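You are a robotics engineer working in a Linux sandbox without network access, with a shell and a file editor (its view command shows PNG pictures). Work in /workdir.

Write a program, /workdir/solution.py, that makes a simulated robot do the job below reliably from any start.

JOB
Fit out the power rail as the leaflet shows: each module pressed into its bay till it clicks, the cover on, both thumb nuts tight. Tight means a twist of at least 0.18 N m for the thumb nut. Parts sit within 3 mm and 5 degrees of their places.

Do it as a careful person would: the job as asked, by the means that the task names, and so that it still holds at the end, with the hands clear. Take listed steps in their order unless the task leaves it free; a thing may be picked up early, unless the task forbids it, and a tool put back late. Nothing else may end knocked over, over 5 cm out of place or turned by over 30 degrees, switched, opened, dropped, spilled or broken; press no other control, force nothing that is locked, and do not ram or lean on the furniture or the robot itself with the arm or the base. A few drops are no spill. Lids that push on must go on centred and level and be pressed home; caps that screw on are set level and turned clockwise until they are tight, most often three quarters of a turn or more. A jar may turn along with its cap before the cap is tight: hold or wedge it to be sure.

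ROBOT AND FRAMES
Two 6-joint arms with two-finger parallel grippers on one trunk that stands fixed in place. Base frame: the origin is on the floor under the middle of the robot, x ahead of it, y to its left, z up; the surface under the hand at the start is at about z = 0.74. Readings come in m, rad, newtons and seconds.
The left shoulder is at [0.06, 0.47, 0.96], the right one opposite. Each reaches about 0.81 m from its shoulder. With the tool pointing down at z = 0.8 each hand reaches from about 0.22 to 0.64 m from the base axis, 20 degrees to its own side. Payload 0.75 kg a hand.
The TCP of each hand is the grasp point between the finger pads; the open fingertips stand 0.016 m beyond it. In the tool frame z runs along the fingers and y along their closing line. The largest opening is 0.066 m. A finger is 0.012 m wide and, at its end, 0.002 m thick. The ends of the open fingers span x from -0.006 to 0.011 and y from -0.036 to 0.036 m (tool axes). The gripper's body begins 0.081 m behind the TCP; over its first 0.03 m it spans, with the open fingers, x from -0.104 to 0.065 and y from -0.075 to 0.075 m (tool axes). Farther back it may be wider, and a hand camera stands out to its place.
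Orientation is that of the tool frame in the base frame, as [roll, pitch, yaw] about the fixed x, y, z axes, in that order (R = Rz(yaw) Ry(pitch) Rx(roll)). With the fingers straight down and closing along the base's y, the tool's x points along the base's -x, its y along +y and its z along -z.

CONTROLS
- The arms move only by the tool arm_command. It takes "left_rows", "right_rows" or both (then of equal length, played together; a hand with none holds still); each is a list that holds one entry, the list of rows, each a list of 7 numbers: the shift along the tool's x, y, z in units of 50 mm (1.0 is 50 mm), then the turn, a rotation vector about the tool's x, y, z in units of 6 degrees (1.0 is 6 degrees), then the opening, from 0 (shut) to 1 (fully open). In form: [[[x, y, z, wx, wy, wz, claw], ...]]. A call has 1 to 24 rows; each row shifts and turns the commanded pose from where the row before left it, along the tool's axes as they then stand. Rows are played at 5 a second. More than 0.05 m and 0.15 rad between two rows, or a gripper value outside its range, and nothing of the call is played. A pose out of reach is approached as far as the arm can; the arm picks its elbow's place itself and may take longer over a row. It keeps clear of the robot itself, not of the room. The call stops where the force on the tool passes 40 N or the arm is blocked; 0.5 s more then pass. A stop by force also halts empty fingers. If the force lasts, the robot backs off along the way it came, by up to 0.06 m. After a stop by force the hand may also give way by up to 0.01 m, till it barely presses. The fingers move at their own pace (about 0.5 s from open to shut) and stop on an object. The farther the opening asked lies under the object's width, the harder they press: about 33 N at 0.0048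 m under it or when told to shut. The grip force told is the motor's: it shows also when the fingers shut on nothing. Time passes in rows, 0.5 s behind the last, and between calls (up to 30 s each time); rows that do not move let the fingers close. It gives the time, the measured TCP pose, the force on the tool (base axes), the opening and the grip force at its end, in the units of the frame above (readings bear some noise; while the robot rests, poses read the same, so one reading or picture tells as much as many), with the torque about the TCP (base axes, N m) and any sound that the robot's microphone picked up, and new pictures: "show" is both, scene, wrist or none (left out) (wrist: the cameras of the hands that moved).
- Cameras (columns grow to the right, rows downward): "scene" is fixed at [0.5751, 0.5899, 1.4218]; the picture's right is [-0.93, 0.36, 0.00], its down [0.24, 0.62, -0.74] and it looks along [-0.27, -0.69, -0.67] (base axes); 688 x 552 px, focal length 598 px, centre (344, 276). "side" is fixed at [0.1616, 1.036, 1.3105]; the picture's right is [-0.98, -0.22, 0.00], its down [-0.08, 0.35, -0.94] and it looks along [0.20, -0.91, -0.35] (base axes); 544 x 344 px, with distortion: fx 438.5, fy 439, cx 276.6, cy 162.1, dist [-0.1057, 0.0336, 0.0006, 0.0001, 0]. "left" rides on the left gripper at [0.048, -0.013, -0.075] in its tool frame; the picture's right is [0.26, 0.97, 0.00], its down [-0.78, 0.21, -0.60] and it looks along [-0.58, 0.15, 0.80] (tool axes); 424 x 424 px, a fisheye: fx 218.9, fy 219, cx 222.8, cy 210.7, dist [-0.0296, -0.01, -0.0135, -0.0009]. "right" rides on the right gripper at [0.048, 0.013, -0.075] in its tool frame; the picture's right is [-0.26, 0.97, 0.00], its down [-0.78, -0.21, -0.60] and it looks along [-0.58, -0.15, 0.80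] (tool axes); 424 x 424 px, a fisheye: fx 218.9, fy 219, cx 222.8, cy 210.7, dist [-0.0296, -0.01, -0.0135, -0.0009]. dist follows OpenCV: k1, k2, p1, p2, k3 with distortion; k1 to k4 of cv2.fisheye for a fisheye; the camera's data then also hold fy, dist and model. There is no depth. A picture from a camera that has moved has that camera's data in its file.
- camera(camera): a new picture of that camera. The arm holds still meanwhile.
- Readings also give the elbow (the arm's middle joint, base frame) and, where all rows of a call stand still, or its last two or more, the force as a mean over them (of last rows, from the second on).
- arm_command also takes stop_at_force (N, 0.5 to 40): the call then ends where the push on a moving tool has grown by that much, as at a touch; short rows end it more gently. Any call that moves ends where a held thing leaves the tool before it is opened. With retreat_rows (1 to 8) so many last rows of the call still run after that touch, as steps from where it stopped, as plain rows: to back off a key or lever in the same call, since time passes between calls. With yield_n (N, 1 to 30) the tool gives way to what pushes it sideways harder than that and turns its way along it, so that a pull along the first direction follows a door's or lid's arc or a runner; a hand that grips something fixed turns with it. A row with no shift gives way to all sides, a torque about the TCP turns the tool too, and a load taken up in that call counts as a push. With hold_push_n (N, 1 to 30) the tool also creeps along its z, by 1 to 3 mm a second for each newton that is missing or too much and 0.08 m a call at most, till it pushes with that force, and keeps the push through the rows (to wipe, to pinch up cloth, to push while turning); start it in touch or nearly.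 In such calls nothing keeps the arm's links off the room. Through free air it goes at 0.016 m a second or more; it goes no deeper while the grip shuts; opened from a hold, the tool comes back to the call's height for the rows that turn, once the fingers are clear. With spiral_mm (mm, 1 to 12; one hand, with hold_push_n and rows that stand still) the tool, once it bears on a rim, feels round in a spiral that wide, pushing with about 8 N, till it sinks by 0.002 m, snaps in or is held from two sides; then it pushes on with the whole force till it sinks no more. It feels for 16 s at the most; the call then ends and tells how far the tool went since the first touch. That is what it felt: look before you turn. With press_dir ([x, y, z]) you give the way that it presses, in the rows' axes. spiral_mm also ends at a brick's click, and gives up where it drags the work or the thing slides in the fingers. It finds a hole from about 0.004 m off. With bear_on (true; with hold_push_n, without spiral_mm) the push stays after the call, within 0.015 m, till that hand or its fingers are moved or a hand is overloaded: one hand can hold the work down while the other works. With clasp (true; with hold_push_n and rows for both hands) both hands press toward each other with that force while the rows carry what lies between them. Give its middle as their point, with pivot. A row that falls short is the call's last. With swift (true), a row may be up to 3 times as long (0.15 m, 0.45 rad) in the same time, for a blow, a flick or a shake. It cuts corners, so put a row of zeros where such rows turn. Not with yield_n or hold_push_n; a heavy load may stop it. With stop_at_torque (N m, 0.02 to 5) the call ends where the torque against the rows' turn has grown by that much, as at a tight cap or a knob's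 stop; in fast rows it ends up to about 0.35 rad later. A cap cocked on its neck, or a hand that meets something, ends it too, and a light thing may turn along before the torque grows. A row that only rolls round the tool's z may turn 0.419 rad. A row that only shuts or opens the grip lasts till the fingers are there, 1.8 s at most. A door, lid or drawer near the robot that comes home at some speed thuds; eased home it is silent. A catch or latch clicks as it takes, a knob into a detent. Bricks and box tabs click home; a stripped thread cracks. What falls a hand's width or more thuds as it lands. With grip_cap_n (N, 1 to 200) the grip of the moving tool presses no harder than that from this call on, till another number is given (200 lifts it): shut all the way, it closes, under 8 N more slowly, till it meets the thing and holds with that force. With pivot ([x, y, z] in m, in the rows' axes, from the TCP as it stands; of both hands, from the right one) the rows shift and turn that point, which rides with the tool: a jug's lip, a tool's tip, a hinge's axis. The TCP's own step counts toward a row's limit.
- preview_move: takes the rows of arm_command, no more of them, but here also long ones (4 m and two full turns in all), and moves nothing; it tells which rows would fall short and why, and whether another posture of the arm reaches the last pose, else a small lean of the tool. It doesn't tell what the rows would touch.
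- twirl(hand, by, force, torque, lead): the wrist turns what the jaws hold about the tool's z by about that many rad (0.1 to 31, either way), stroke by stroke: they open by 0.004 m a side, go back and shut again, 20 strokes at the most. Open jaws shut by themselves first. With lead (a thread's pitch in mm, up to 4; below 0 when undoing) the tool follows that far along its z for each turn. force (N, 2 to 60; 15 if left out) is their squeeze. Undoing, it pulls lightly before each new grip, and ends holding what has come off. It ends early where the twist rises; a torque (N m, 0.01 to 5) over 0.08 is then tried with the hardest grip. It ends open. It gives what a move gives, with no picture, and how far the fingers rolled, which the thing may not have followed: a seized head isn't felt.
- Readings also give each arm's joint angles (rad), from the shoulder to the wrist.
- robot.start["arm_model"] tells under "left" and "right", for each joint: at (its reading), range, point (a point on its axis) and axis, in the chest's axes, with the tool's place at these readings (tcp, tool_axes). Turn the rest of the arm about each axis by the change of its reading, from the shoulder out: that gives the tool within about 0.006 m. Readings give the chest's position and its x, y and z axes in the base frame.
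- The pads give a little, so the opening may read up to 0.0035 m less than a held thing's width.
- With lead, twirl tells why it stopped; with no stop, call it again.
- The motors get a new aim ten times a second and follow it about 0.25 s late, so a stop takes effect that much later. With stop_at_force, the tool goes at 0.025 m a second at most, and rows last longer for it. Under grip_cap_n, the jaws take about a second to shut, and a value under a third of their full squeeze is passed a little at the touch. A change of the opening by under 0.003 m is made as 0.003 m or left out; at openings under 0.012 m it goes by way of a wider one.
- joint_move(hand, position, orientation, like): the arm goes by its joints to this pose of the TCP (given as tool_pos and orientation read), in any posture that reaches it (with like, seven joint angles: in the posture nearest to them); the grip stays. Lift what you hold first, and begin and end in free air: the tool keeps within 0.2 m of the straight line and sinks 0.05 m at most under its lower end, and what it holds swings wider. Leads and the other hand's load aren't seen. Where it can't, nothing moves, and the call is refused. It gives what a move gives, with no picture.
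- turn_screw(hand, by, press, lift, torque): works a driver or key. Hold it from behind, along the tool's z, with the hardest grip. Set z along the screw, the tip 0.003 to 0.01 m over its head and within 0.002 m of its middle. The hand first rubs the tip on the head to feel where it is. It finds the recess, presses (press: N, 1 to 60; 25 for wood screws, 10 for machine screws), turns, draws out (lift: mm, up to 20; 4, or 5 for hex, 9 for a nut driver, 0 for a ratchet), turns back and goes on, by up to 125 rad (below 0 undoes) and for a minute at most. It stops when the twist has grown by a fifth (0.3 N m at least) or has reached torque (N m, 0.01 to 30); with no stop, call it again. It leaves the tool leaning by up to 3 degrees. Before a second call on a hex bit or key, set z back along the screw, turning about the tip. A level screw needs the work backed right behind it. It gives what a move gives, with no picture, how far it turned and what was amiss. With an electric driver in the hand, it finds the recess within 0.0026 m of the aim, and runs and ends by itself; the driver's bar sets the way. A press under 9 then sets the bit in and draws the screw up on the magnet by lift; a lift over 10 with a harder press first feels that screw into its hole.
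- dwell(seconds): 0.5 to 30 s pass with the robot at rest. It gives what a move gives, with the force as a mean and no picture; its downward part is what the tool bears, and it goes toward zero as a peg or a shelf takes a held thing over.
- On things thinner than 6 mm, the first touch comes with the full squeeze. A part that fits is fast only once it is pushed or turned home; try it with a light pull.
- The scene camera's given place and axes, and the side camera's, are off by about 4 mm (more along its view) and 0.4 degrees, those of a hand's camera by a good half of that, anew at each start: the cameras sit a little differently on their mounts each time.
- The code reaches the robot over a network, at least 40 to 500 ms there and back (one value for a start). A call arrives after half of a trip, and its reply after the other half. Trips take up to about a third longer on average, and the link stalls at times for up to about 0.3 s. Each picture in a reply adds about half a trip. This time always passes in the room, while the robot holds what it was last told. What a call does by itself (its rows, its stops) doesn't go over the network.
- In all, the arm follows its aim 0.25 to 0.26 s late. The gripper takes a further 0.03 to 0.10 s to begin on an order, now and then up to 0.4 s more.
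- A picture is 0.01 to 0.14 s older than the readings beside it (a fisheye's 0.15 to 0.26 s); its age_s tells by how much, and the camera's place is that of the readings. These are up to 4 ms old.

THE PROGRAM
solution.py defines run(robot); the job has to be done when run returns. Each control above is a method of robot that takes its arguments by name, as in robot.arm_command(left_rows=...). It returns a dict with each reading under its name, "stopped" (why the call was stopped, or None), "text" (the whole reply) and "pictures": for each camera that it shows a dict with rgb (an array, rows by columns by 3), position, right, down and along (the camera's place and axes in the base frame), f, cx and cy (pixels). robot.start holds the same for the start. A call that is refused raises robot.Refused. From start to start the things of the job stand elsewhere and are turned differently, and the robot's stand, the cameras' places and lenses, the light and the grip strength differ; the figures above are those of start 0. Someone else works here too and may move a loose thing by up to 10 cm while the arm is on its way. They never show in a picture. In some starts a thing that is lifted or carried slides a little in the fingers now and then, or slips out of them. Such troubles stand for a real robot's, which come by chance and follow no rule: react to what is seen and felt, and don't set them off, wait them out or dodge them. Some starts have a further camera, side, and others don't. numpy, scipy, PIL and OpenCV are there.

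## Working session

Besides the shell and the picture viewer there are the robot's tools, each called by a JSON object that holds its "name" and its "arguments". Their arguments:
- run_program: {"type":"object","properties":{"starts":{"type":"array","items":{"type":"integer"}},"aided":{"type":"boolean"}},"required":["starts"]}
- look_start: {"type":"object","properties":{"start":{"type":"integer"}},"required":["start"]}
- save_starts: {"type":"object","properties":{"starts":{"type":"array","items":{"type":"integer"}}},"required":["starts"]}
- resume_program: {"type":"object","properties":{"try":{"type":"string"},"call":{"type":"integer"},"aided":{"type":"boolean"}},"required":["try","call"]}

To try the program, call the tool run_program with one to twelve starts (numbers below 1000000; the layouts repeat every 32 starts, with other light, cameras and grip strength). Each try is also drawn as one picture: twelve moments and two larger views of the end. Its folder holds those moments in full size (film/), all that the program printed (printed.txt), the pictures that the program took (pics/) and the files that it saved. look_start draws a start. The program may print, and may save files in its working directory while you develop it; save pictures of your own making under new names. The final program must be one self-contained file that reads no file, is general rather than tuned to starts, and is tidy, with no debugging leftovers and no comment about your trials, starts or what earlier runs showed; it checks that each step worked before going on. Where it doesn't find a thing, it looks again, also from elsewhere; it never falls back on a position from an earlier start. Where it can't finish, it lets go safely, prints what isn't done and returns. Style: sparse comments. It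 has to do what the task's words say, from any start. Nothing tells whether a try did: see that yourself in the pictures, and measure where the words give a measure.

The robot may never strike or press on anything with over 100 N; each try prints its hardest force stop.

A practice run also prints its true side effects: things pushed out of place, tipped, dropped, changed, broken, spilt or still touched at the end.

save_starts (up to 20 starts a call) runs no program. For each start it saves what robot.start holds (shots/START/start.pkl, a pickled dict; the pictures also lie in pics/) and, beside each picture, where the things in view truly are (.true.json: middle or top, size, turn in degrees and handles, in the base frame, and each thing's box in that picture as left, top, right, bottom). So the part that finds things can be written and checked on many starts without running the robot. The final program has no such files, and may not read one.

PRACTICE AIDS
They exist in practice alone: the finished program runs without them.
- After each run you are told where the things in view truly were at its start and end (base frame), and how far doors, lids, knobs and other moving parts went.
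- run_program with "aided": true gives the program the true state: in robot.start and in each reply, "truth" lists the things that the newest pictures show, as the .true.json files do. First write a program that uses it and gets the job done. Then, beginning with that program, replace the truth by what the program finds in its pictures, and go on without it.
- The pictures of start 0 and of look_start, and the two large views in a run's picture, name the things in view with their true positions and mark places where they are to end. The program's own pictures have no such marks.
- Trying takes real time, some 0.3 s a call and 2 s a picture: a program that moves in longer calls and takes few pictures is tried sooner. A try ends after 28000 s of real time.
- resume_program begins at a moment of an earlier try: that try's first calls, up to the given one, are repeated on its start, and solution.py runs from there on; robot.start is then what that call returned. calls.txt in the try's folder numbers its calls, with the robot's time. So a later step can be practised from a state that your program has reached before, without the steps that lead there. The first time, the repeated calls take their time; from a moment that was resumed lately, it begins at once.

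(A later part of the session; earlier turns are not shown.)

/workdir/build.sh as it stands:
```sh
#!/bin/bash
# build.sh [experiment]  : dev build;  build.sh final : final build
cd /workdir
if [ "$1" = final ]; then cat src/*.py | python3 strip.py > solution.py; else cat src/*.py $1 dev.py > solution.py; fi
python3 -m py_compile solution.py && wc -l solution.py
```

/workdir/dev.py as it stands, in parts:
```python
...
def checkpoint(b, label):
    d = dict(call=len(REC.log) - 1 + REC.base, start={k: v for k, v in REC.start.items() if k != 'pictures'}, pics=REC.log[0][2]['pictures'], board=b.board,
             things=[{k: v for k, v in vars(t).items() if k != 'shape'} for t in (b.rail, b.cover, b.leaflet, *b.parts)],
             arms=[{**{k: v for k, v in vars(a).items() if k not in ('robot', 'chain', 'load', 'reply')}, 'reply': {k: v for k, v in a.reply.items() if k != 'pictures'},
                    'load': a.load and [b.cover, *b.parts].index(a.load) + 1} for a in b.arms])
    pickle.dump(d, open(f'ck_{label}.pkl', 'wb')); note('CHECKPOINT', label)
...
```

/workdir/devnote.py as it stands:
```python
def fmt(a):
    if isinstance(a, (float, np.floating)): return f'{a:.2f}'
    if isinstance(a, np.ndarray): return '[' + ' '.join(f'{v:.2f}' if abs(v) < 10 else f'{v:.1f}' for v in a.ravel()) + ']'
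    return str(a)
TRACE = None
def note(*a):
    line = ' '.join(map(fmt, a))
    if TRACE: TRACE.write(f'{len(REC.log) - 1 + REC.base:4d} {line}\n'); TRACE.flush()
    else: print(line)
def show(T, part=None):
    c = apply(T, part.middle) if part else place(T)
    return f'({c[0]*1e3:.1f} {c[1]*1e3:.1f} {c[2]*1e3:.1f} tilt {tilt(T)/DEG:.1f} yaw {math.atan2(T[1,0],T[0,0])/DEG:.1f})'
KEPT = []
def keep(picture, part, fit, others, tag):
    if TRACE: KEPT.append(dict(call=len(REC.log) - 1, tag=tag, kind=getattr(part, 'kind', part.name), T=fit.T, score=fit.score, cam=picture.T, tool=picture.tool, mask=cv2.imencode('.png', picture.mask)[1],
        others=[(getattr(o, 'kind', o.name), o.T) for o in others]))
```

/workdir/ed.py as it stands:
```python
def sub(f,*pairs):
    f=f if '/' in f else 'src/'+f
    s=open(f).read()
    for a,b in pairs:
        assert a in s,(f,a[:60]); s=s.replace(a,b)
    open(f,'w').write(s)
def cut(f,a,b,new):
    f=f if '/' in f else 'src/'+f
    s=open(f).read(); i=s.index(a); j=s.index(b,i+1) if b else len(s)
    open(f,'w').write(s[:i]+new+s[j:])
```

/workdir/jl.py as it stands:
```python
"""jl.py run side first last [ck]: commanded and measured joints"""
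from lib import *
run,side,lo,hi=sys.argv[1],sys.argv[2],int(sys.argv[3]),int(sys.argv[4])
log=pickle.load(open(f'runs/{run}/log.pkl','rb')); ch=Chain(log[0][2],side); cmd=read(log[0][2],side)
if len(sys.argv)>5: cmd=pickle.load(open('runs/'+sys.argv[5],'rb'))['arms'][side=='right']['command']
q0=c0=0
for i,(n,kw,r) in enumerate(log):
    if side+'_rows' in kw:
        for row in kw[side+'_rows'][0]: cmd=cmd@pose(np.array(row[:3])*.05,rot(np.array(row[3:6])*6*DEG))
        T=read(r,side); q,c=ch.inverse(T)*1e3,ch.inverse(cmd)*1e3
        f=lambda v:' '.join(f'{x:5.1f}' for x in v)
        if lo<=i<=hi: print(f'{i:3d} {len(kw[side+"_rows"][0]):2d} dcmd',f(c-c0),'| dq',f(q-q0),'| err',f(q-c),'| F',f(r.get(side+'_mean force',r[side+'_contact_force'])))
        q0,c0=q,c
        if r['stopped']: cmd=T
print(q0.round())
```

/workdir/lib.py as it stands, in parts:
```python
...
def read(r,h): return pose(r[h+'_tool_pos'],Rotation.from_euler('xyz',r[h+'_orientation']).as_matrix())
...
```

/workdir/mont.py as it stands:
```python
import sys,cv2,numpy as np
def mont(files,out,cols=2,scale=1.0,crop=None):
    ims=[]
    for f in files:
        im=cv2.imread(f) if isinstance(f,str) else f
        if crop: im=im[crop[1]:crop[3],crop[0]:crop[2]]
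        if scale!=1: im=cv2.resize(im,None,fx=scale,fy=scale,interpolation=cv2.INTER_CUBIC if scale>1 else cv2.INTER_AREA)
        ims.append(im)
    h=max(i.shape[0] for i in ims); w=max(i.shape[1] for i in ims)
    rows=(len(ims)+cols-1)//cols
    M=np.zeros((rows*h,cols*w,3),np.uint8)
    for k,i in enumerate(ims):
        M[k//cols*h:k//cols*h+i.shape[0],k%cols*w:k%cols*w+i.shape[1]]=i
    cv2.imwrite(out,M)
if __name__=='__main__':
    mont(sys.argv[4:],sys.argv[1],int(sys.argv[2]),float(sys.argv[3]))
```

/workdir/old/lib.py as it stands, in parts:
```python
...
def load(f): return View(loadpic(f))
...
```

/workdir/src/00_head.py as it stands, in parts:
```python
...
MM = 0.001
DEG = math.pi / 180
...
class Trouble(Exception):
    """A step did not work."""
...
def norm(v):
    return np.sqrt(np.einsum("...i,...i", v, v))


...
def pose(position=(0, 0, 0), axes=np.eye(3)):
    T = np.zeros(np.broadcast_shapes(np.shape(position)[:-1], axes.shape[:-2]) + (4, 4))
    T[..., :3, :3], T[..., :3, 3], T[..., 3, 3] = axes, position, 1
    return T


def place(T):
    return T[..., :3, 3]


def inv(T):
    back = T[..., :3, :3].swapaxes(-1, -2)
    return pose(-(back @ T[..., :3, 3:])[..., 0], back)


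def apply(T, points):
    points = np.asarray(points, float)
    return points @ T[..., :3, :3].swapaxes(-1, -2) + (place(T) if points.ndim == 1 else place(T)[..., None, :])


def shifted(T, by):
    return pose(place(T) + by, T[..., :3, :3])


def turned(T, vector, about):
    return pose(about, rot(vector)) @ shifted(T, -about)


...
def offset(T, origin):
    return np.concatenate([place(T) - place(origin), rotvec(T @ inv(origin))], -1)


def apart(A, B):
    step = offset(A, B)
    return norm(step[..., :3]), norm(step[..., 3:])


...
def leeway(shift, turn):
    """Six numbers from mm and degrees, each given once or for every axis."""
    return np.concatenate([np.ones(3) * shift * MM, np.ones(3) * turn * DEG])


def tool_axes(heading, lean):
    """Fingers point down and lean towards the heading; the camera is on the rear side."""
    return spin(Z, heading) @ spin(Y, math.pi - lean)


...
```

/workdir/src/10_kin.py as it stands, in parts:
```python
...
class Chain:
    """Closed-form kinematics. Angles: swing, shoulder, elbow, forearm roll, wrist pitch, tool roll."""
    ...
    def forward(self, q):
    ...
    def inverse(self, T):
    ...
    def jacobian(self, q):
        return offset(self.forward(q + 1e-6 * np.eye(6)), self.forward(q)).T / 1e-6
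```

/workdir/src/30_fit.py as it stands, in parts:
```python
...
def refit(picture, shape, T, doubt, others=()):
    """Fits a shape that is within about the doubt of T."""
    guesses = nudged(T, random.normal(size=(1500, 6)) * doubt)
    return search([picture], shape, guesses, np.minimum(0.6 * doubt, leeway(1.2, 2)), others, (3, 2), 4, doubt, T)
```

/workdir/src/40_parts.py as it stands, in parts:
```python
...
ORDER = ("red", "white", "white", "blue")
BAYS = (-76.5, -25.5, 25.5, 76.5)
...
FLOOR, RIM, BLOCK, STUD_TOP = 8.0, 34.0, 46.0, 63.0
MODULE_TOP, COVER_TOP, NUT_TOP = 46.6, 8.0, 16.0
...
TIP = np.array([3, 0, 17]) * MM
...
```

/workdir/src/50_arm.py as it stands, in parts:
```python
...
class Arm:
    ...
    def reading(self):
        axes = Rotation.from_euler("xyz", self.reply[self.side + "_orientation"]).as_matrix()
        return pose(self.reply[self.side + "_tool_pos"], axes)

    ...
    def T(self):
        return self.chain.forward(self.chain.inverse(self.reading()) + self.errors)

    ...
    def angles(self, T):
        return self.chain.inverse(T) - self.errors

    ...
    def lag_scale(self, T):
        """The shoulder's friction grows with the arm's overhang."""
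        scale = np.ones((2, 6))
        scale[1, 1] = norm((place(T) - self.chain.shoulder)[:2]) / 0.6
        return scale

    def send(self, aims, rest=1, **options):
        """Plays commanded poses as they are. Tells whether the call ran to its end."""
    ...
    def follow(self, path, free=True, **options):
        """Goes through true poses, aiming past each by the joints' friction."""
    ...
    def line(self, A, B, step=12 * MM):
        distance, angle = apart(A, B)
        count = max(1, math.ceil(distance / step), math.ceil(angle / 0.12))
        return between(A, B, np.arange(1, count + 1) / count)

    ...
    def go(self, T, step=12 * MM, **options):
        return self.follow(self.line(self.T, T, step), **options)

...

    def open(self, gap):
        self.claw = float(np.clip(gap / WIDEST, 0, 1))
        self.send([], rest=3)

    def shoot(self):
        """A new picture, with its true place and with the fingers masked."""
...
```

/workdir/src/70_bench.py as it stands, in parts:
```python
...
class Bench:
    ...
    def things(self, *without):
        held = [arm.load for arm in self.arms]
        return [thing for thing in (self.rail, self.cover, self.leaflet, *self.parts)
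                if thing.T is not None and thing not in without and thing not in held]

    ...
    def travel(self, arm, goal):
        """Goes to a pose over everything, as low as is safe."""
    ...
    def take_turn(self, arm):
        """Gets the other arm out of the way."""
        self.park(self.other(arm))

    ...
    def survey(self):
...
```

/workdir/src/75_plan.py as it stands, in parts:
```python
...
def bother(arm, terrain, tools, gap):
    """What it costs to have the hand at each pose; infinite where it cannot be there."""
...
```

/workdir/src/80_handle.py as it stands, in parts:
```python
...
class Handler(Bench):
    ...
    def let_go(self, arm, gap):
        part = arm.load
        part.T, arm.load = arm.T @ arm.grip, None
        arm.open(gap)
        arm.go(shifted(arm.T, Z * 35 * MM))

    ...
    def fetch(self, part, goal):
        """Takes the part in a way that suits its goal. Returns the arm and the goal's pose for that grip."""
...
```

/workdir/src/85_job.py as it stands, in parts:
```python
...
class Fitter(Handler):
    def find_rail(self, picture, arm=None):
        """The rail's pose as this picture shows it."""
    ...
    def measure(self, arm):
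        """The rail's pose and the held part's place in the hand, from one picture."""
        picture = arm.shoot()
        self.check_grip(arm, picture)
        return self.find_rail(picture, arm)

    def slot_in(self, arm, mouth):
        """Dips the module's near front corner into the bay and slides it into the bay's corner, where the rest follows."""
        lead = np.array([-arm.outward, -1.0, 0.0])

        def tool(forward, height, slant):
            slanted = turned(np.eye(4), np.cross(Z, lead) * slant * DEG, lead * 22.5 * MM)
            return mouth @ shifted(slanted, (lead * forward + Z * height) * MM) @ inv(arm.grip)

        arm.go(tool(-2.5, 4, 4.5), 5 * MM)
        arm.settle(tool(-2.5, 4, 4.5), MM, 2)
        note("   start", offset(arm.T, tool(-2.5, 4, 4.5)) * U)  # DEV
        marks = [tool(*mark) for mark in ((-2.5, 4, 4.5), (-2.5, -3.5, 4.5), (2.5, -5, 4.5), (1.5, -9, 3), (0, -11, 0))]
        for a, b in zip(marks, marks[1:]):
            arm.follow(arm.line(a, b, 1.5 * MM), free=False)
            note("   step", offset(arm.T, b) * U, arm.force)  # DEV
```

```bash
cd /workdir && python3 - <<'E'
from ed import *
sub('50_arm.py',('''    def open(self, gap):''','''    def push(self, force, point):
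        """Aims past the present pose so that the joints' springs exert this force at a point of the tool."""
        q = self.chain.inverse(self.reading())
        torques = self.chain.jacobian(q).T @ np.concatenate([force, np.cross(self.T[:3, :3] @ point, force)])
        aim = q + torques / self.STIFFNESS - np.choose(np.int_(torques < 0), self.lag * self.lag_scale(self.T))
        return self.send(self.line(self.command, self.chain.forward(aim), 6 * MM), rest=2)

    def open(self, gap):'''),('''    STILL =''','''    STIFFNESS = np.array([500, 265, 300, 100, 100, 40])
    STILL ='''))
cut('85_job.py','        marks = [tool',None,'''        for marks in ([(-2.5, -3.5, 4.5), (2.5, -5, 4.5), (1.5, -8, 3.5)], [(1.5, -8, 3.5, 1.5), (1.5, -8, 3.5, -1.5), (1.5, -8, 3.5)]):
            marks = [arm.T] + [tool(*mark) for mark in marks]
            arm.follow(np.concatenate([arm.line(a, b, 1.5 * MM) for a, b in zip(marks, marks[1:])]), free=False)
            note("   step", offset(inv(mouth) @ arm.T @ arm.grip, np.eye(4)) * U, arm.force)  # DEV
            if depth() > 1.5 * MM:
                break
        arm.go(tool(0, -min(11, depth() / MM + 7), 0), 1.5 * MM, free=False)
        if depth() > 4.5 * MM:
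            arm.go(tool(0, -11, 0), 1.5 * MM, free=False)
        note("   end", offset(inv(mouth) @ arm.T @ arm.grip, np.eye(4)) * U, arm.force)  # DEV
        return depth() > 6 * MM

    def insert(self, part, bay):
        """Leaves the module standing in its bay."""
        mouth = pose(np.array([bay, 0, RIM]) * MM)
        arm, _ = self.fetch(part, self.rail.T @ mouth)
        self.travel(arm, self.rail.T @ shifted(mouth, Z * 10 * MM) @ inv(arm.grip))
        for _ in range(5):
            rail = self.measure(arm)
            distance, angle = apart(rail @ mouth, arm.T @ arm.grip)
            if distance > 25 * MM or angle > 15 * DEG:
                raise Trouble(f"the {part.name} is not held as it was")
            if self.slot_in(arm, rail @ mouth):
                self.let_go(arm, part.width + 4 * MM)
                part.seat = shifted(mouth, -Z * 10 * MM)
                part.T = self.rail.T @ part.seat
                return
            arm.go(shifted(arm.T, Z * 6 * MM), 3 * MM, free=False)
            arm.go(rail @ shifted(mouth, Z * 8 * MM) @ inv(arm.grip), 3 * MM)
        raise Trouble(f"the {part.name} does not go into its bay")

    def fingertips_on(self, point, gap, headings, without=()):
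        """The arm and its pose that put the fingertips on a point best."""
        headings, leans = (v.ravel() for v in np.meshgrid(headings, np.arange(-45, 70, 5) * DEG))
        axes = self.rail.T[:3, :3] @ tool_axes(headings, leans)
        corners = TIP + np.outer(np.sign(leans), X * 5.25 * MM)
        tools = pose(point - (axes @ corners[..., None])[..., 0], axes)
        terrain = self.terrain(*without)
        costs = np.array([bother(arm, terrain, shifted(tools, Z * 4 * MM), gap) + leans ** 2 + 0.2 * (leans < 0)
                          + 10 * np.maximum(arm.angles(tools)[:, 1] - 1.0, 0) + 0.3 * (norm(place(arm.T) - point) > 0.15)
                          for arm in self.arms])
        if not np.isfinite(costs.min()):
            raise Trouble("no hand can press there")
        hand, best = np.unravel_index(costs.argmin(), costs.shape)
        note("fingertips", self.arms[hand].side, costs.min(), headings[best] / DEG, leans[best] / DEG)  # DEV
        return self.arms[hand], tools[best], corners[best]

    def height_in_bay(self, arm, part):
        """How far the module stands above its bay's floor."""
        picture = arm.shoot()
        rail = self.find_rail(picture)
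        home = pose(place(part.seat) * [1, 0, 0] + Z * FLOOR * MM)
        fit = refit(picture, part.shape, rail @ shifted(home, Z * 6 * MM), leeway((0.8, 0.8, 8), (1.2, 1.2, 0.6)), self.things(part))
        miss = offset(inv(rail) @ fit.T, home)
        note("in bay", fit.score, fit.count, miss * U)  # DEV
        keep(picture, part, fit, self.things(part), "bay")  # DEV
        if fit.score < 0.4:
            raise Trouble(f"the {part.name} is not in its bay")
        part.seat = shifted(home, Z * max(miss[2], 0))
        part.T = self.rail.T @ part.seat
        return miss[2]

    def press_home(self, part):
        gap = 28 * MM
        headings = np.arange(70, 111, 10) if part.kind == "red" else np.arange(0, 180, 10)
        top = Z * MODULE_TOP * MM
        arm, tool, corner = self.fingertips_on(apply(part.T, top), gap, headings * DEG)
        on_top = inv(part.T) @ tool
        self.take_turn(arm)
        self.travel(arm, shifted(tool, Z * 12 * MM))
        arm.open(gap)
        self.height_in_bay(arm, part)
        arm.go(shifted(part.T @ on_top, Z * 4 * MM), 5 * MM)
        arm.go(shifted(part.T @ on_top, -Z * MM), 2 * MM, free=False)
        for force in (5, 10, 15, 20, 25, 30):
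            arm.push(-Z * force, corner)
            note("push", force, offset(arm.T, part.T @ on_top) * U, arm.force)  # DEV
        arm.go(shifted(arm.T, Z * 2 * MM), free=False)
        arm.go(shifted(part.T @ on_top, Z * 15 * MM))
        return self.height_in_bay(arm, part) < 1.2 * MM
''')
sub('85_job.py',('''        def tool(forward, height, slant):
            slanted = turned(np.eye(4), np.cross(Z, lead) * slant * DEG, lead * 22.5 * MM)
            return mouth @ shifted(slanted, (lead * forward + Z * height) * MM) @ inv(arm.grip)
''','''        def tool(forward, height, slant, twist=0.0):
            slanted = turned(np.eye(4), (np.cross(Z, lead) * slant + Z * twist) * DEG, lead * 22.5 * MM)
            return mouth @ shifted(slanted, (lead * forward + Z * height) * MM) @ inv(arm.grip)

        def depth():
            return -(inv(mouth) @ arm.T @ arm.grip)[2, 3]
'''))
E
cat > exp/m3.py <<'E'
def run(robot):
    b = Fitter(robot)
    b.survey()
    checkpoint(b, 'survey')
    for k, bay in enumerate(BAYS):
        part = min((p for p in b.parts if p.kind == ORDER[k] and p.seat is None), key=lambda p: norm(p.centre - apply(b.rail.T, X * bay * MM)))
        b.insert(part, bay)
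        checkpoint(b, f'in{k}')
        print(part.name, b.press_home(part))
    checkpoint(b, 'modules')
E
./build.sh exp/m3.py
```

```text
1519 solution.py
```

{"name": "run_program", "arguments": {"starts": [0,1]}}

```text
start 0: the program ran to its end; ended at 141 s after 78 calls; force stops 0; side effects: rail switch is still touched; picture: runs/011_start0/film.png
truly, at the start (base frame, m): rail cover middle [0.435, -0.085, 0.766], turned -90.0 degrees; red switch module middle [0.394, -0.376, 0.773], turned -47.0 degrees; white mains module middle [0.377, 0.174, 0.77], turned 146.0 degrees; white mains module middle [0.583, -0.375, 0.773], turned -79.0 degrees; blue charging module middle [0.418, 0.098, 0.773], turned 93.0 degrees; thumb nut middle [0.553, 0.219, 0.758], turned -28.0 degrees; thumb nut middle [0.488, -0.409, 0.753], turned -177.0 degrees; power rail board middle [0.493, -0.085, 0.751], turned -90.0 degrees; power rail middle [0.553, -0.085, 0.781], turned -90.0 degrees
truly, at the end (base frame, m): rail cover middle [0.435, -0.085, 0.766], turned -90.0 degrees; red switch module middle [0.55, -0.01, 0.813], turned -90.0 degrees; white mains module middle [0.377, 0.174, 0.77], turned 147.0 degrees; white mains module middle [0.583, -0.375, 0.773], turned -79.0 degrees; blue charging module middle [0.418, 0.098, 0.773], turned 93.0 degrees; thumb nut middle [0.553, 0.219, 0.758], turned -28.0 degrees; thumb nut middle [0.488, -0.409, 0.753], turned -177.0 degrees; power rail middle [0.551, -0.085, 0.781], turned -89.0 degrees; power rail board middle [0.493, -0.085, 0.751], turned -90.0 degrees; power rail leaflet middle [0.722, -0.062, 0.873], turned -93.0 degrees; teal t-shirt middle [0.499, 0.71, 0.742], its own corners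 (two of the hem, then the upper outer ends) [[0.239, 0.528, 0.742], [0.239, 0.892, 0.743], [0.626, 0.985, 0.743], [0.626, 0.436, 0.743]], the middle of its top edge [0.723, 0.71, 0.742], 100% lying open
Traceback (most recent call last):
  File "solution.py", line 1516, in run
    try: _run(REC)
         ~~~~^^^^^
  File "solution.py", line 1467, in run
    b.insert(part, bay)
    ~~~~~~~~^^^^^^^^^^^
  File "solution.py", line 1410, in insert
    raise Trouble(f"the {part.name} does not go into its bay")
<run_path>.Trouble: the red module does not go into its bay

calls 78 pictures 20 real 209 in calls 193 cpu 17 clock 140.9

start 1: the program ran to its end; ended at 338 s after 177 calls; force stops 0; side effects: none; picture: runs/011_start1/film.png
truly, at the start (base frame, m): rail cover middle [0.385, -0.035, 0.766], turned -90.0 degrees; red switch module middle [0.471, -0.288, 0.773], turned -153.0 degrees; white mains module middle [0.418, 0.206, 0.773], turned -3.0 degrees; white mains module middle [0.352, -0.301, 0.773], turned 16.0 degrees; blue charging module middle [0.566, 0.192, 0.769], turned 125.0 degrees; thumb nut middle [0.49, 0.288, 0.748], turned -165.0 degrees; thumb nut middle [0.591, -0.292, 0.748], turned 111.0 degrees; power rail board middle [0.443, -0.035, 0.751], turned -90.0 degrees; power rail middle [0.503, -0.035, 0.781], turned -90.0 degrees
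truly, at the end (base frame, m): rail cover middle [0.385, -0.035, 0.766], turned -90.0 degrees; red switch module middle [0.501, 0.042, 0.79], turned -90.0 degrees; white mains module middle [0.502, -0.009, 0.791], turned -90.0 degrees; white mains module middle [0.502, -0.061, 0.782], turned -90.0 degrees; blue charging module middle [0.378, 0.142, 0.773], turned -92.0 degrees; thumb nut middle [0.49, 0.288, 0.748], turned -165.0 degrees; thumb nut middle [0.591, -0.292, 0.748], turned 111.0 degrees; power rail board middle [0.443, -0.035, 0.751], turned -90.0 degrees; power rail middle [0.501, -0.035, 0.781], turned -90.0 degrees; power rail leaflet middle [0.724, -0.005, 0.873], turned -89.0 degrees; teal t-shirt middle [0.449, 0.76, 0.742], its own corners (two of the hem, then the upper outer ends) [[0.189, 0.578, 0.742], [0.189, 0.942, 0.743], [0.576, 1.035, 0.743], [0.576, 0.486, 0.743]], the middle of its top edge [0.673, 0.76, 0.742], 100% lying open
red module False
white module False
white module False
Traceback (most recent call last):
  File "solution.py", line 1516, in run
    try: _run(REC)
         ~~~~^^^^^
  File "solution.py", line 1467, in run
    b.insert(part, bay)
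    ~~~~~~~~^^^^^^^^^^^
  File "solution.py", line 1396, in insert
    arm, _ = self.fetch(part, self.rail.T @ mouth)
             ~~~~~~~~~~^^^^^^^^^^^^^^^^^^^^^^^^^^^
  File "solution.py", line 1337, in fetch
    if self.pick(arm, part, tool):
       ~~~~~~~~~^^^^^^^^^^^^^^^^^
  File "solution.py", line 1297, in pick
    raise Trouble(f"the {part.name} was missed")
<run_path>.Trouble: the blue module was missed

calls 177 pictures 35 real 412 in calls 387 cpu 26 clock 337.9
```

```bash
cd /workdir && grep -v "rib \[\|candidate" runs/011_start0/trace.txt | cut -c1-160 | head -70
```

```text
  26 CHECKPOINT survey
  29 sight red module 0.75 122 contrast 0.95 (403.9 -373.1 772.4 tilt 0.0 yaw -46.1) moved [2.43 -0.48 -1.25]
  29    rib now 0.70 (403.9 -373.1 772.4 tilt 0.0 yaw -46.1)
  29 plan red module right 0.65 lean 50.00 closing [-1.00 0.00 0.00] rests 716
  32 sight red module 0.74 113 contrast 0.90 (404.9 -373.7 771.9 tilt 0.3 yaw -46.4) moved [1.04 -0.58 -0.56]
  32    rib now 1.88 (404.9 -373.7 771.9 tilt 0.0 yaw -46.4)
  36 at grasp [-0.12 1.50 0.12 0.17 -0.00 0.37] [-2.30 1.70 1.80]
  37 gap 43.90 [0.38 0.76 0.01 0.26 -0.08 0.09] [-1.76 0.62 2.59]
  39 grip 0.52 0.63 85 [-1.57 0.02 0.80 0.07 -0.40 -0.10] [1.31 0.14 0.99 0.03 4.23 -0.05] gap 43.90
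  39 next 0.16 3.36
  42 grip 0.66 0.66 85 [0.16 -0.03 -0.21 -0.05 0.04 0.16] [0.02 -0.00 -0.02 -0.01 0.02 0.00] gap 43.90
  42 rail 0.76 408 [-0.96 -1.20 -1.12 0.15 -0.06 -0.20]
  43    start [0.87 0.38 0.16 -0.17 -0.19 0.06]
  44    step [-0.29 1.56 -1.71 3.87 3.86 0.46] [-6.20 -6.10 2.80]
  45    end [-0.71 5.60 -1.91 0.88 -0.01 0.75] [-7.60 -8.30 5.10]
  48 grip 0.67 0.67 85 [0.02 0.03 -0.00 -0.01 0.07 -0.02] [-0.00 0.00 -0.00 -0.01 -0.01 0.00] gap 43.90
  48 rail 0.77 398 [-0.49 -0.20 0.25 0.09 0.14 0.15]
  49    start [0.62 0.36 0.31 -0.04 0.08 -0.03]
  50    step [-0.69 1.27 -2.29 3.76 3.92 0.38] [-6.50 -5.40 3.10]
  51    end [-1.10 2.10 -3.59 0.09 0.02 0.15] [-12.0 -10.9 5.30]
  54 grip 0.63 0.63 85 [0.05 0.02 0.12 -0.04 0.01 0.07] [0.01 0.01 -0.01 0.00 0.03 -0.00] gap 43.90
  54 rail 0.75 418 [0.12 -0.03 -0.47 0.03 0.13 0.10]
  57    start [0.21 0.15 -0.63 -0.04 -0.09 0.44]
  58    step [-0.43 1.19 -1.45 3.64 4.23 0.28] [-4.50 -1.80 1.10]
  59    step [0.01 2.12 0.34 4.10 4.23 -0.05] [5.90 12.0 -2.90]
  60    end [0.26 4.03 -1.92 0.33 0.38 0.10] [-6.50 -6.50 2.50]
  63 grip 0.63 0.60 85 [0.05 0.05 0.07 -0.01 0.07 0.02] [-0.95 -0.28 -1.56 0.07 -4.77 -0.03] gap 43.90
  63 rail 0.76 410 [-0.88 -0.01 -0.13 0.01 0.11 0.25]
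  66    start [-1.37 1.42 -1.41 0.02 -0.10 0.37]
  67    step [-0.28 1.29 0.05 3.95 4.24 -0.12] [-4.90 -5.90 2.20]
  68    step [0.41 1.39 3.27 3.95 4.33 0.03] [4.90 8.30 -3.10]
  69    end [0.19 2.55 -1.20 0.19 0.28 -0.16] [-5.10 -6.70 1.40]
  72 grip 0.62 0.62 86 [-0.14 0.05 0.23 0.00 -0.06 0.02] [-0.02 -0.00 0.02 -0.00 -0.03 0.00] gap 43.90
  72 rail 0.77 409 [0.29 -0.03 0.26 0.00 0.11 0.04]
  74    start [0.48 -0.33 0.00 0.17 0.15 -0.13]
  75    step [-0.32 0.85 -2.39 3.81 4.12 0.16] [-4.50 -5.20 2.60]
  76    end [-0.92 1.27 -3.82 0.15 -0.01 0.18] [-11.4 -9.60 5.50]
  78 Traceback (most recent call last):
  File "solution.py", line 1516, in run
    try: _run(REC)
         ~~~~^^^^^
  File "solution.py", line 1467, in run
    b.insert(part, bay)
    ~~~~~~~~^^^^^^^^^^^
  File "solution.py", line 1410, in insert
    raise Trouble(f"the {part.name} does not go into its bay")
<run_path>.Trouble: the red module does not go into its bay
```

```bash
cd /workdir && grep -v "rib \[\|candidate" runs/011_start1/trace.txt | cut -c1-140 | sed -n '8,200p' | grep -v "^  *[0-9]* rail\|rib now\|^  File\|^    [a-z~^]\|~~" | head -110; python3 jl.py 011_start0 right 43 60
```

```text
  37 gap 43.70 [-0.76 0.92 -0.12 0.07 -0.01 0.32] [3.38 3.71 -0.84]
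  39 grip 0.59 0.67 87 [-2.31 0.17 1.80 0.05 1.44 -0.00] [0.47 0.01 0.07 0.04 1.47 -0.04] gap 43.70
  39 next 0.35 3.26
  41 grip 0.67 0.67 87 [0.35 -0.06 -0.48 -0.02 0.32 0.01] [0.05 -0.01 -0.04 0.00 0.08 0.00] gap 43.70
  44    start [0.15 0.66 0.51 0.15 -0.17 0.14]
  45    step [-0.02 -0.01 -0.27 3.84 3.64 -0.10] [-4.00 -6.90 2.80]
  46    step [0.38 0.39 3.38 4.00 3.90 -0.48] [2.90 4.90 -1.80]
  47    end [0.04 -0.02 -2.35 0.17 -0.04 -0.27] [-4.60 -9.80 2.20]
  50 grip 0.65 0.65 89 [-0.01 -0.00 -0.51 -0.03 -0.07 0.12] [0.00 -0.00 -0.02 -0.00 -0.03 0.00] gap 43.70
  53    start [-0.27 0.49 0.24 -0.07 0.07 0.33]
  54    step [-0.06 -0.60 -0.76 3.74 3.49 -0.16] [-4.80 -7.60 3.10]
  55    step [-0.10 -0.83 -0.45 3.68 4.02 0.18] [6.00 10.5 -4.10]
  57    end [-0.48 -0.42 -10.1 0.10 -0.23 0.20] [-0.40 0.20 5.40]
  59 CHECKPOINT in0
  59 fingertips left 0.43 70.00 20.00
  63 in bay 0.68 96 [0.45 -0.00 16.4 1.78 1.07 -0.10]
  66 push 5 [-1.67 0.86 -1.52 0.59 0.37 0.44] [-2.16 3.33 5.09]
  67 push 10 [-3.23 3.22 -6.37 1.11 0.86 0.93] [1.75 -1.66 8.98]
  68 push 15 [-4.10 4.56 -7.42 1.50 1.21 1.26] [1.89 -2.26 15.6]
  69 push 20 [-4.53 5.24 -7.23 1.35 1.40 2.21] [3.51 -3.27 18.3]
  70 push 25 [-4.85 5.85 -8.27 1.25 1.45 3.16] [12.3 -12.4 25.1]
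  71 push 30 [-5.15 6.14 -8.77 1.01 1.59 3.93] [9.80 -8.28 28.0]
  74 in bay 0.68 96 [-0.19 -0.12 8.42 2.02 0.01 0.11]
  76 sight white module 0.71 122 contrast 0.52 (421.8 204.7 773.6 tilt 0.7 yaw -3.7) moved [2.53 1.76 -0.10]
  76 plan white module left 0.18 lean 50.00 closing [-0.00 -1.00 0.00] rests 820
  79 sight white module 0.78 124 contrast 0.44 (421.6 205.7 773.7 tilt 0.8 yaw -3.1) moved [-0.19 0.99 0.15]
  82 at grasp [0.02 -0.31 0.09 0.19 -0.19 -0.10] [0.80 -0.50 1.10]
  83 gap 43.70 [-0.07 -0.40 0.09 0.33 -0.22 -0.21] [0.05 0.12 2.84]
  85 grip 0.67 0.68 85 [0.59 0.00 0.01 -0.16 0.59 -0.17] [0.04 -0.00 0.02 -0.01 0.09 0.01] gap 43.70
  85 next 0.00 3.12
  89 grip 0.64 0.69 92 [-6.73 0.02 5.58 0.16 0.24 0.12] [-0.23 0.02 0.37 0.00 0.02 0.01] gap 43.70
  92    start [1.09 -0.89 0.87 -0.28 -0.33 -0.05]
  93    step [-0.53 -0.96 -4.02 3.20 -3.72 -0.05] [-4.00 1.60 2.40]
  95    end [0.01 -0.81 -10.2 -0.10 0.20 -0.42] [7.80 -6.00 -3.30]
  97 CHECKPOINT in1
  97 fingertips left 0.27 40.00 30.00
 101 in bay 0.69 97 [0.41 0.13 15.2 -0.51 -0.14 -0.29]
 104 push 5 [-1.20 1.65 -3.34 -0.20 0.44 0.21] [-0.34 -0.02 6.22]
 105 push 10 [-1.89 2.81 -5.41 -0.09 0.76 0.10] [4.80 -5.67 12.4]
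 106 push 15 [-2.15 2.99 -5.45 -0.16 0.81 -0.34] [5.30 -3.94 17.7]
 107 push 20 [-2.27 3.17 -5.55 -0.01 0.79 -0.52] [8.80 -10.5 21.3]
 108 push 25 [-2.59 2.96 -5.46 0.22 0.63 -0.96] [13.1 -13.8 28.2]
 109 push 30 [-2.78 3.06 -5.55 0.27 0.53 -1.25] [10.8 -10.9 30.3]
 112 in bay 0.77 99 [0.04 -0.52 10.4 1.66 -2.06 0.05]
 115 sight white module 0.71 122 contrast 0.75 (353.1 -301.7 772.1 tilt 1.3 yaw 14.8) moved [0.59 2.87 -2.10]
 115 plan white module right 0.04 lean 20.00 closing [0.00 1.00 0.00] rests 892
 118 sight white module 0.77 122 contrast 0.33 (352.0 -302.8 773.5 tilt 2.4 yaw 15.4) moved [-1.11 -1.09 1.42]
 122 at grasp [-0.99 0.68 -0.66 0.36 0.03 0.35] [3.30 1.80 -2.80]
 123 gap 43.70 [-0.70 0.58 0.24 0.41 0.04 0.22] [3.02 1.90 -0.45]
 125 grip 0.74 0.74 67 [0.10 0.19 -0.09 0.12 0.09 0.10] [0.21 -0.01 0.06 0.01 0.28 -0.02] gap 43.70
 125 next 0.00 3.04
 128 grip 0.74 0.73 67 [0.31 -0.04 -0.61 0.01 0.03 0.05] [-0.89 0.03 -0.47 0.04 -1.31 -0.11] gap 43.70
 130    start [-0.75 0.63 -0.03 0.22 -0.15 0.27]
 131    step [1.42 1.57 -2.50 4.04 3.84 -0.12] [-4.60 -3.50 1.80]
 133    end [1.29 1.66 -8.92 0.20 -0.16 -0.02] [-5.50 -6.50 4.30]
 135 CHECKPOINT in2
 135 fingertips right 0.07 130.00 15.00
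 138 in bay 0.70 97 [-0.21 0.36 16.6 -0.53 1.38 -0.02]
 141 push 5 [-2.63 -0.77 -3.78 -0.20 0.29 0.12] [0.59 0.08 5.69]
 142 push 10 [-3.63 -2.16 -6.68 -0.29 0.59 0.20] [6.08 6.48 13.4]
 143 push 15 [-3.73 -2.35 -6.79 -0.06 0.48 0.35] [5.89 5.88 18.0]
 144 push 20 [-3.63 -2.25 -7.09 -0.11 0.37 0.44] [11.5 11.6 22.2]
 145 push 25 [-4.33 -2.65 -8.39 -0.28 0.22 0.61] [12.2 10.5 24.5]
 146   TEXT heard: snap
 146 push 30 [-8.02 -5.32 -15.9 -1.11 0.95 0.62] [7.79 6.60 25.0]
 149 in bay 0.76 91 [0.23 -0.28 1.60 0.95 0.85 -0.15]
 152 sight blue module 0.66 118 contrast 1.10 (569.9 191.9 768.9 tilt 12.0 yaw 124.4) moved [1.58 1.66 0.53]
 152 plan blue module left 3.43 lean 20.00 closing [0.00 1.00 0.00] rests 920
 155 sight blue module 0.74 130 contrast 1.17 (572.5 191.8 771.6 tilt 9.9 yaw 125.8) moved [2.57 -0.12 2.65]
 159 at grasp [-1.11 -0.60 -1.38 -0.16 -0.08 0.13] [8.60 -4.10 -2.00]
 160 gap 43.70 [-0.83 -0.20 -0.58 -0.10 -0.17 0.11] [5.35 -2.51 -0.68]
 162 grip 0.63 0.67 66 [-0.39 0.19 0.12 0.22 -0.42 -0.14] [-0.55 0.00 -0.39 -0.01 -1.09 -0.04] gap 43.70
 162 next inf 3.31
 166 put down (379.1 142.9 773.4 tilt 0.3 yaw -90.1) [2.05 -0.70 2.73 -0.12 -0.71 -0.20] [1.40 -0.80 8.10]
 168 plan blue module right 0.31 lean 50.00 closing [-0.00 -1.00 0.00] rests 920
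 172 sight blue module 0.80 98 contrast 1.11 (381.2 140.8 774.2 tilt 0.2 yaw -92.4) moved [2.15 -2.07 0.85]
 174 at grasp [0.40 0.36 0.01 -0.17 -0.35 0.11] [-5.10 -7.10 3.10]
 175 gap 46.50 [0.20 0.86 0.10 -0.17 -0.32 0.15] [-4.38 -6.18 2.69]
 177 Traceback (most recent call last):
<run_path>.Trouble: the blue module was missed

 43  3 dcmd   2.5 -73.9 125.4 -191.8 -72.1 263.1 | dq   0.4 -29.4 121.0 -191.5 -68.4 259.7 | err  -2.7  41.9 -12.6  10.3   8.1  -9.6 | F   6.2   8.9  -4.0
 44 15 dcmd -12.9  54.1  -0.1  10.7  -1.3 -13.3 | dq  -2.8   6.6  11.7   2.1 -12.1  -1.0 | err   7.3  -5.7  -0.8   1.7  -2.7   2.7 | F  -6.2  -6.1   2.8
 45  6 dcmd  -4.4  50.3 -131.8 157.9  58.9 -214.3 | dq  -7.0  46.1 -129.6 150.1  57.3 -220.4 | err   4.8  -9.9   1.4  -6.2  -4.3  -3.4 | F  -7.6  -8.3   5.1
 46  4 dcmd  -0.0 -61.8  13.1  -8.1  -8.1 -20.0 | dq  -2.4  -3.8  -1.7   3.7   1.8 -13.5 | err   2.4  48.1 -13.5   5.6   5.6   3.1 | F   6.1   8.4  -4.3
 47  5 dcmd  13.3 -15.1   7.7  28.3  21.0 -10.7 | dq   8.6 -15.8   9.5  22.5  14.0 -11.8 | err  -2.3  47.4 -11.7  -0.1  -1.3   2.0 | F   4.6   6.6  -4.1
 49  2 dcmd   4.5 -39.1 128.3 -198.9 -76.1 273.8 | dq   3.8 -40.7 122.6 -181.3 -66.1 256.0 | err  -3.0  45.8 -17.4  17.5   8.7 -15.7 | F   6.6   8.2  -4.3
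 50 15 dcmd -12.8  59.8  -4.7  13.3   3.6 -13.7 | dq  -2.0  10.1   8.9  -2.3 -10.8   1.6 | err   7.8  -3.8  -3.8   1.9  -5.8  -0.4 | F  -6.5  -5.4   3.1
 51  6 dcmd  -4.6  50.1 -129.5 158.3  56.4 -213.9 | dq  -3.3  45.7 -132.4 170.2  68.5 -229.6 | err   9.1  -8.2  -6.7  13.8   6.3 -16.2 | F -12.0 -10.9   5.3
 52  4 dcmd   0.0 -64.7   9.4  15.3   6.6 -30.9 | dq  -7.0 -11.8   2.8   7.5   1.3 -18.7 | err   2.1  44.7 -13.3   6.1   1.0  -4.0 | F   6.8   9.1  -4.0
 53  4 dcmd  13.7 -18.3  16.6   5.9   6.4  12.3 | dq   9.7 -16.4  14.5   4.3   6.4   9.2 | err  -2.0  46.5 -15.4   4.5   1.0  -7.0 | F   7.2   8.9  -4.4
 55  2 dcmd   3.9 -27.9 112.3 -197.1 -74.0 248.6 | dq   1.6 -31.9 116.1 -194.5 -69.2 247.4 | err  -4.3  42.6 -11.6   7.1   5.8  -8.2 | F   7.1   9.1  -4.7
 56  2 dcmd   1.0  49.5  -0.0   0.0   0.0   0.0 | dq   0.1   3.9   0.5  -2.3  -2.6   1.0 | err  -5.2  -3.0 -11.1   4.7   3.3  -7.2 | F  -0.4  -0.1   2.1
 57  2 dcmd   0.6 -50.0   4.7   0.0   0.0   0.0 | dq   0.5  -2.4   2.7   1.5  -3.9  -0.9 | err  -5.3  44.6 -13.0   6.2  -0.6  -8.1 | F   3.9   4.5  -4.1
 58 14 dcmd -14.4  61.4 -13.5  16.5   5.2 -17.7 | dq  -2.5   9.4   0.5  14.1  -3.9  -6.3 | err   6.7  -7.4   1.0   3.8  -9.7   3.4 | F  -4.5  -1.8   1.1
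 59  7 dcmd   0.0 -47.9  18.9  -7.3  -5.0  13.7 | dq   1.1   0.7  -2.8  -7.9   8.1   7.8 | err   7.8  41.2 -20.7   3.3   3.4  -2.5 | F   5.9  12.0  -2.9
 60  6 dcmd  -4.5  92.8 -147.2 168.8  63.3 -232.4 | dq  -7.3  42.8 -124.3 167.8  55.6 -230.1 | err   5.0  -8.7   2.2   2.2  -4.3  -0.2 | F  -6.5  -6.5   2.5
[  935.  1032.   937. -1032.   878.  1520.]
```

```bash
cd /workdir && python3 jl.py 011_start1 left 65 72 | cut -c1-170; python3 jl.py 011_start1 left 103 110 | cut -c1-170; python3 jl.py 011_start1 right 140 147 | cut -c1-170; cat > t.py <<'E'
from lib import *
log=pickle.load(open(f'runs/011_start1/log.pkl','rb'))
for side,rng in (('left',range(65,72)),('left',range(103,110)),('right',range(140,147))):
    ch=Chain(log[0][2],side)
    for i in rng:
        r=log[i][2]; q=ch.inverse(read(r,side)); F=np.array(r.get(side+'_mean force',r[side+'_contact_force'])); J=ch.jacobian(q)
        print(i,'tau',J.T@np.r_[F,r[side+'_torque']],'  for 1N up',J[2],r[side+'_torque'])
E
python3 t.py; python3 kv.py 011_start1 63 175 0.8
```

```text
 65  3 dcmd   1.3  38.2   6.1   0.0 -10.4  -4.2 | dq   0.8   1.0   5.0   2.3 -10.4  -7.7 | err  -4.6  -8.8 -10.5  -0.6   6.7   2.9 | F   1.7  -1.8   3.2
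 66  4 dcmd  -5.7  10.7   4.0   2.0  19.6  -1.9 | dq  -0.9   4.1  -4.7   1.7  18.0  -7.0 | err   0.2 -15.4 -19.2  -0.9   5.2  -2.1 | F  -2.2   3.3   5.1
 67  5 dcmd   3.0  15.6   1.0  -0.3  20.3  -7.0 | dq  -0.0   4.5   5.7   2.5   3.8  -9.0 | err  -2.8 -26.5 -14.5   1.8 -11.4  -4.2 | F   1.8  -1.7   9.0
 68  5 dcmd  -0.0  15.9  11.3   0.4   5.9  -9.1 | dq  -0.1   2.3  -2.6   0.9  10.4  -4.4 | err  -2.9 -40.1 -28.3   2.3  -6.9   0.5 | F   1.9  -2.3  15.6
 69  4 dcmd  -0.1  13.7   3.0  -1.2  12.3  -4.5 | dq   0.1  -1.3   1.3   0.3   3.1 -17.0 | err  -2.7 -55.0 -30.0   3.8 -16.0 -12.0 | F   3.5  -3.3  18.3
 70  4 dcmd  -3.8  10.1   6.9  -1.7   5.2 -17.0 | dq  -0.7   0.2   3.2   3.9  -0.9 -19.5 | err   0.4 -65.0 -33.6   9.4 -22.2 -14.5 | F  12.3 -12.4  25.1
 71  4 dcmd  -0.7  11.6   8.8   1.7   1.2 -19.5 | dq   0.2  -0.5   2.3  -0.7  -0.9 -14.0 | err   1.3 -77.0 -40.1   7.0 -24.2  -9.0 | F   9.8  -8.3  28.0
 72  3 dcmd   0.0 -105.5 -48.7  -0.0  -9.6  -0.0 | dq  -1.2  -2.9  -9.2  -7.0  21.6   8.8 | err   0.1  25.6  -0.6  -0.0   7.0  -0.2 | F  -2.2   3.0  -2.6
[-296. -313. 2210.   50. 1248. -220.]
103  4 dcmd  -0.2  53.6   4.3 -13.8 -14.5  -0.7 | dq  -1.6   3.4   7.2  -6.8 -27.6 -12.3 | err   0.5  -9.7 -14.6   5.6   5.1  -4.5 | F   1.9  -1.1   5.4
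104  5 dcmd   5.9   9.1   9.1  -2.3  12.2   2.5 | dq   2.6  -0.4  11.7  -9.9   1.5   8.9 | err  -2.8 -19.2 -12.0  -2.0  -5.6   1.9 | F  -0.3  -0.0   6.2
105  5 dcmd   2.6  11.8  18.0  -9.9   6.3   8.9 | dq   1.7   0.6   4.3  -6.2   0.5   6.5 | err  -3.7 -30.4 -25.7   1.7 -11.4  -0.6 | F   4.8  -5.7  12.4
106  5 dcmd  -4.9  12.8  10.6  -6.1   5.3   6.5 | dq   1.8  -1.1   2.4  -9.4  -1.0  14.7 | err   3.0 -44.3 -33.9  -1.5 -17.7   7.6 | F   5.3  -3.9  17.7
107  5 dcmd   8.4  11.1   8.7   0.7   3.8  14.7 | dq  -0.0   0.2  -0.7   0.6   2.1   3.2 | err  -5.4 -55.2 -43.3  -1.7 -19.4  -3.9 | F   8.8 -10.5  21.3
108  5 dcmd  -6.7  12.4   5.6   0.6   6.9   3.2 | dq  -0.8   0.3  -1.4   1.3   2.3   7.3 | err   0.4 -67.3 -50.3  -1.0 -24.0   0.1 | F  13.1 -13.8  28.2
109  4 dcmd  -0.8  12.6   4.9   1.3   7.1   7.2 | dq   0.2  -0.9   2.2  -1.5  -1.6   6.5 | err   1.4 -80.7 -53.0  -3.8 -32.7  -0.6 | F  10.8 -10.9  30.3
110  4 dcmd   0.0 -123.7 -52.4   0.0 -26.3  -0.0 | dq  -2.2  -5.0  -6.2   8.1  15.2  -4.9 | err  -0.8  38.0  -6.8   4.3   8.8  -5.5 | F   4.4  -3.7  -2.1
[-296. -313. 2210.   50. 1248. -220.]
140  4 dcmd  -0.2   6.0   3.1   0.0  -6.8   0.0 | dq   0.2   3.3   7.6   2.9 -13.0  -0.3 | err   3.8 -11.4  -1.6   7.3  -2.9  -3.7 | F   2.7   3.7   4.2
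141  4 dcmd   5.8   7.6  12.4   1.7   5.3  -1.8 | dq   0.3   1.2   7.2   0.6   2.6   0.1 | err  -1.7 -17.8  -6.8   6.2  -5.6  -1.8 | F   0.6   0.1   5.7
142  5 dcmd  -4.6  12.5  12.7   0.6   4.9   0.1 | dq  -1.5   0.2   8.8   3.4  -4.2  -4.1 | err   1.3 -30.1 -10.7   8.9 -14.7  -6.0 | F   6.1   6.5  13.4
143  5 dcmd  -1.5  11.4  14.3   3.3  -1.9  -4.1 | dq  -1.0  -3.9   8.5   3.0  -8.7  -4.5 | err   1.8 -45.4 -16.5   8.6 -21.5  -6.4 | F   5.9   5.9  18.0
144  4 dcmd  -1.0   7.4  14.1  -3.5  -6.2  -4.5 | dq   0.6   0.3   0.6  -2.0  -1.8  -0.4 | err   3.4 -52.5 -30.0  10.1 -17.1  -2.3 | F  11.5  11.6  22.2
145  4 dcmd   5.4  11.6   6.2   4.6   0.6  -0.3 | dq   1.4  -1.5   7.4  -4.0  -5.7  -0.4 | err  -0.6 -65.6 -28.9   1.6 -23.4  -2.3 | F  12.2  10.5  24.5
146  4 dcmd   1.4   9.7  12.9  -3.7  -3.3  -0.4 | dq   1.7   5.4  12.7  -2.8   1.1   2.4 | err  -0.3 -70.0 -29.1   2.6 -18.9   0.4 | F   7.8   6.6  25.0
147  3 dcmd   0.0 -107.3 -42.5   0.0  -8.7  -0.0 | dq  -0.1  -2.6 -14.6   2.2  12.0  -1.4 | err  -0.4  34.8  -1.1   4.8   1.8  -1.0 | F   6.3   5.3  -1.3
[  969.   949.  1051.   916.   543. -1210.]
65 tau [ 0.01 -2.05 -1.55  0.14 -0.41 -0.02]   for 1N up [ 0.   -0.62 -0.35  0.04 -0.06  0.  ] [0.16, 0.16, 0.07]
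66 tau [ 0.54 -2.85 -0.91  0.21  0.31 -0.07]   for 1N up [ 0.   -0.62 -0.35  0.04 -0.05  0.  ] [-0.18, -0.09, 0.01]
67 tau [ 0.   -6.04 -3.96  0.32 -1.14 -0.06]   for 1N up [-0.   -0.61 -0.34  0.04 -0.05  0.  ] [-0.26, -0.07, -0.02]
68 tau [ -0.22 -10.19  -6.39   0.49  -1.6   -0.07]   for 1N up [-0.   -0.61 -0.34  0.04 -0.05  0.  ] [-0.34, -0.04, -0.04]
69 tau [  0.14 -12.19  -7.93   0.55  -2.18  -0.24]   for 1N up [ 0.   -0.61 -0.34  0.04 -0.05  0.  ] [-0.54, -0.04, 0.07]
70 tau [  0.02 -17.69 -13.4    0.94  -4.62  -0.32]   for 1N up [ 0.   -0.61 -0.34  0.04 -0.05  0.  ] [-0.41, 0.25, 0.18]
71 tau [  0.56 -19.21 -13.47   1.12  -4.25  -0.25]   for 1N up [ 0.   -0.61 -0.34  0.04 -0.05  0.  ] [-0.76, 0.03, 0.0]
103 tau [ 0.43 -3.57 -2.43  0.13 -0.69  0.02]   for 1N up [ 0.   -0.65 -0.38  0.   -0.1   0.  ] [0.17, 0.12, -0.01]
104 tau [-0.15 -4.17 -2.47 -0.07 -0.73 -0.04]   for 1N up [ 0.   -0.65 -0.38  0.   -0.1   0.  ] [-0.15, -0.08, 0.02]
105 tau [-0.17 -9.   -6.75  0.   -2.49  0.02]   for 1N up [ 0.   -0.65 -0.38  0.   -0.1   0.  ] [0.03, -0.02, 0.0]
106 tau [  0.77 -12.69  -8.89   0.23  -3.22   0.08]   for 1N up [ 0.   -0.65 -0.38 -0.   -0.1   0.  ] [-0.24, -0.31, -0.05]
107 tau [ -0.4  -15.83 -12.12  -0.08  -4.7    0.03]   for 1N up [ 0.   -0.65 -0.38 -0.   -0.1   0.  ] [-0.18, -0.18, -0.03]
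108 tau [  0.34 -20.65 -15.87  -0.02  -6.    -0.07]   for 1N up [ 0.   -0.65 -0.38 -0.   -0.1   0.  ] [-0.01, 0.04, 0.06]
109 tau [  0.48 -21.97 -16.09   0.05  -5.97  -0.02]   for 1N up [ 0.   -0.65 -0.38 -0.   -0.1   0.  ] [-0.29, -0.25, 0.02]
140 tau [ 0.52 -2.94 -2.52  0.17 -0.94  0.02]   for 1N up [ 0.   -0.61 -0.34 -0.   -0.05  0.  ] [-0.08, 0.13, -0.01]
141 tau [-0.22 -3.55 -2.11 -0.04 -0.43  0.02]   for 1N up [ 0.   -0.6  -0.34 -0.   -0.05  0.  ] [0.05, -0.02, -0.01]
142 tau [ 0.38 -9.24 -7.03 -0.04 -2.4  -0.05]   for 1N up [ 0.   -0.6  -0.34 -0.   -0.05  0.  ] [-0.1, -0.1, 0.01]
143 tau [  0.16 -12.11  -8.62  -0.11  -2.71  -0.02]   for 1N up [ 0.   -0.6  -0.34 -0.   -0.05  0.  ] [0.0, -0.25, -0.02]
144 tau [  0.34 -15.3  -11.93   0.12  -4.14   0.05]   for 1N up [-0.   -0.6  -0.34 -0.   -0.05  0.  ] [-0.09, 0.11, -0.05]
145 tau [ -0.39 -16.77 -12.79  -0.16  -4.34   0.  ]   for 1N up [ 0.   -0.6  -0.34 -0.   -0.05  0.  ] [-0.03, 0.0, -0.01]
146 tau [ -0.29 -16.27 -11.21  -0.19  -3.14  -0.02]   for 1N up [ 0.   -0.6  -0.33 -0.   -0.05  0.  ] [-0.07, -0.03, 0.0]
```

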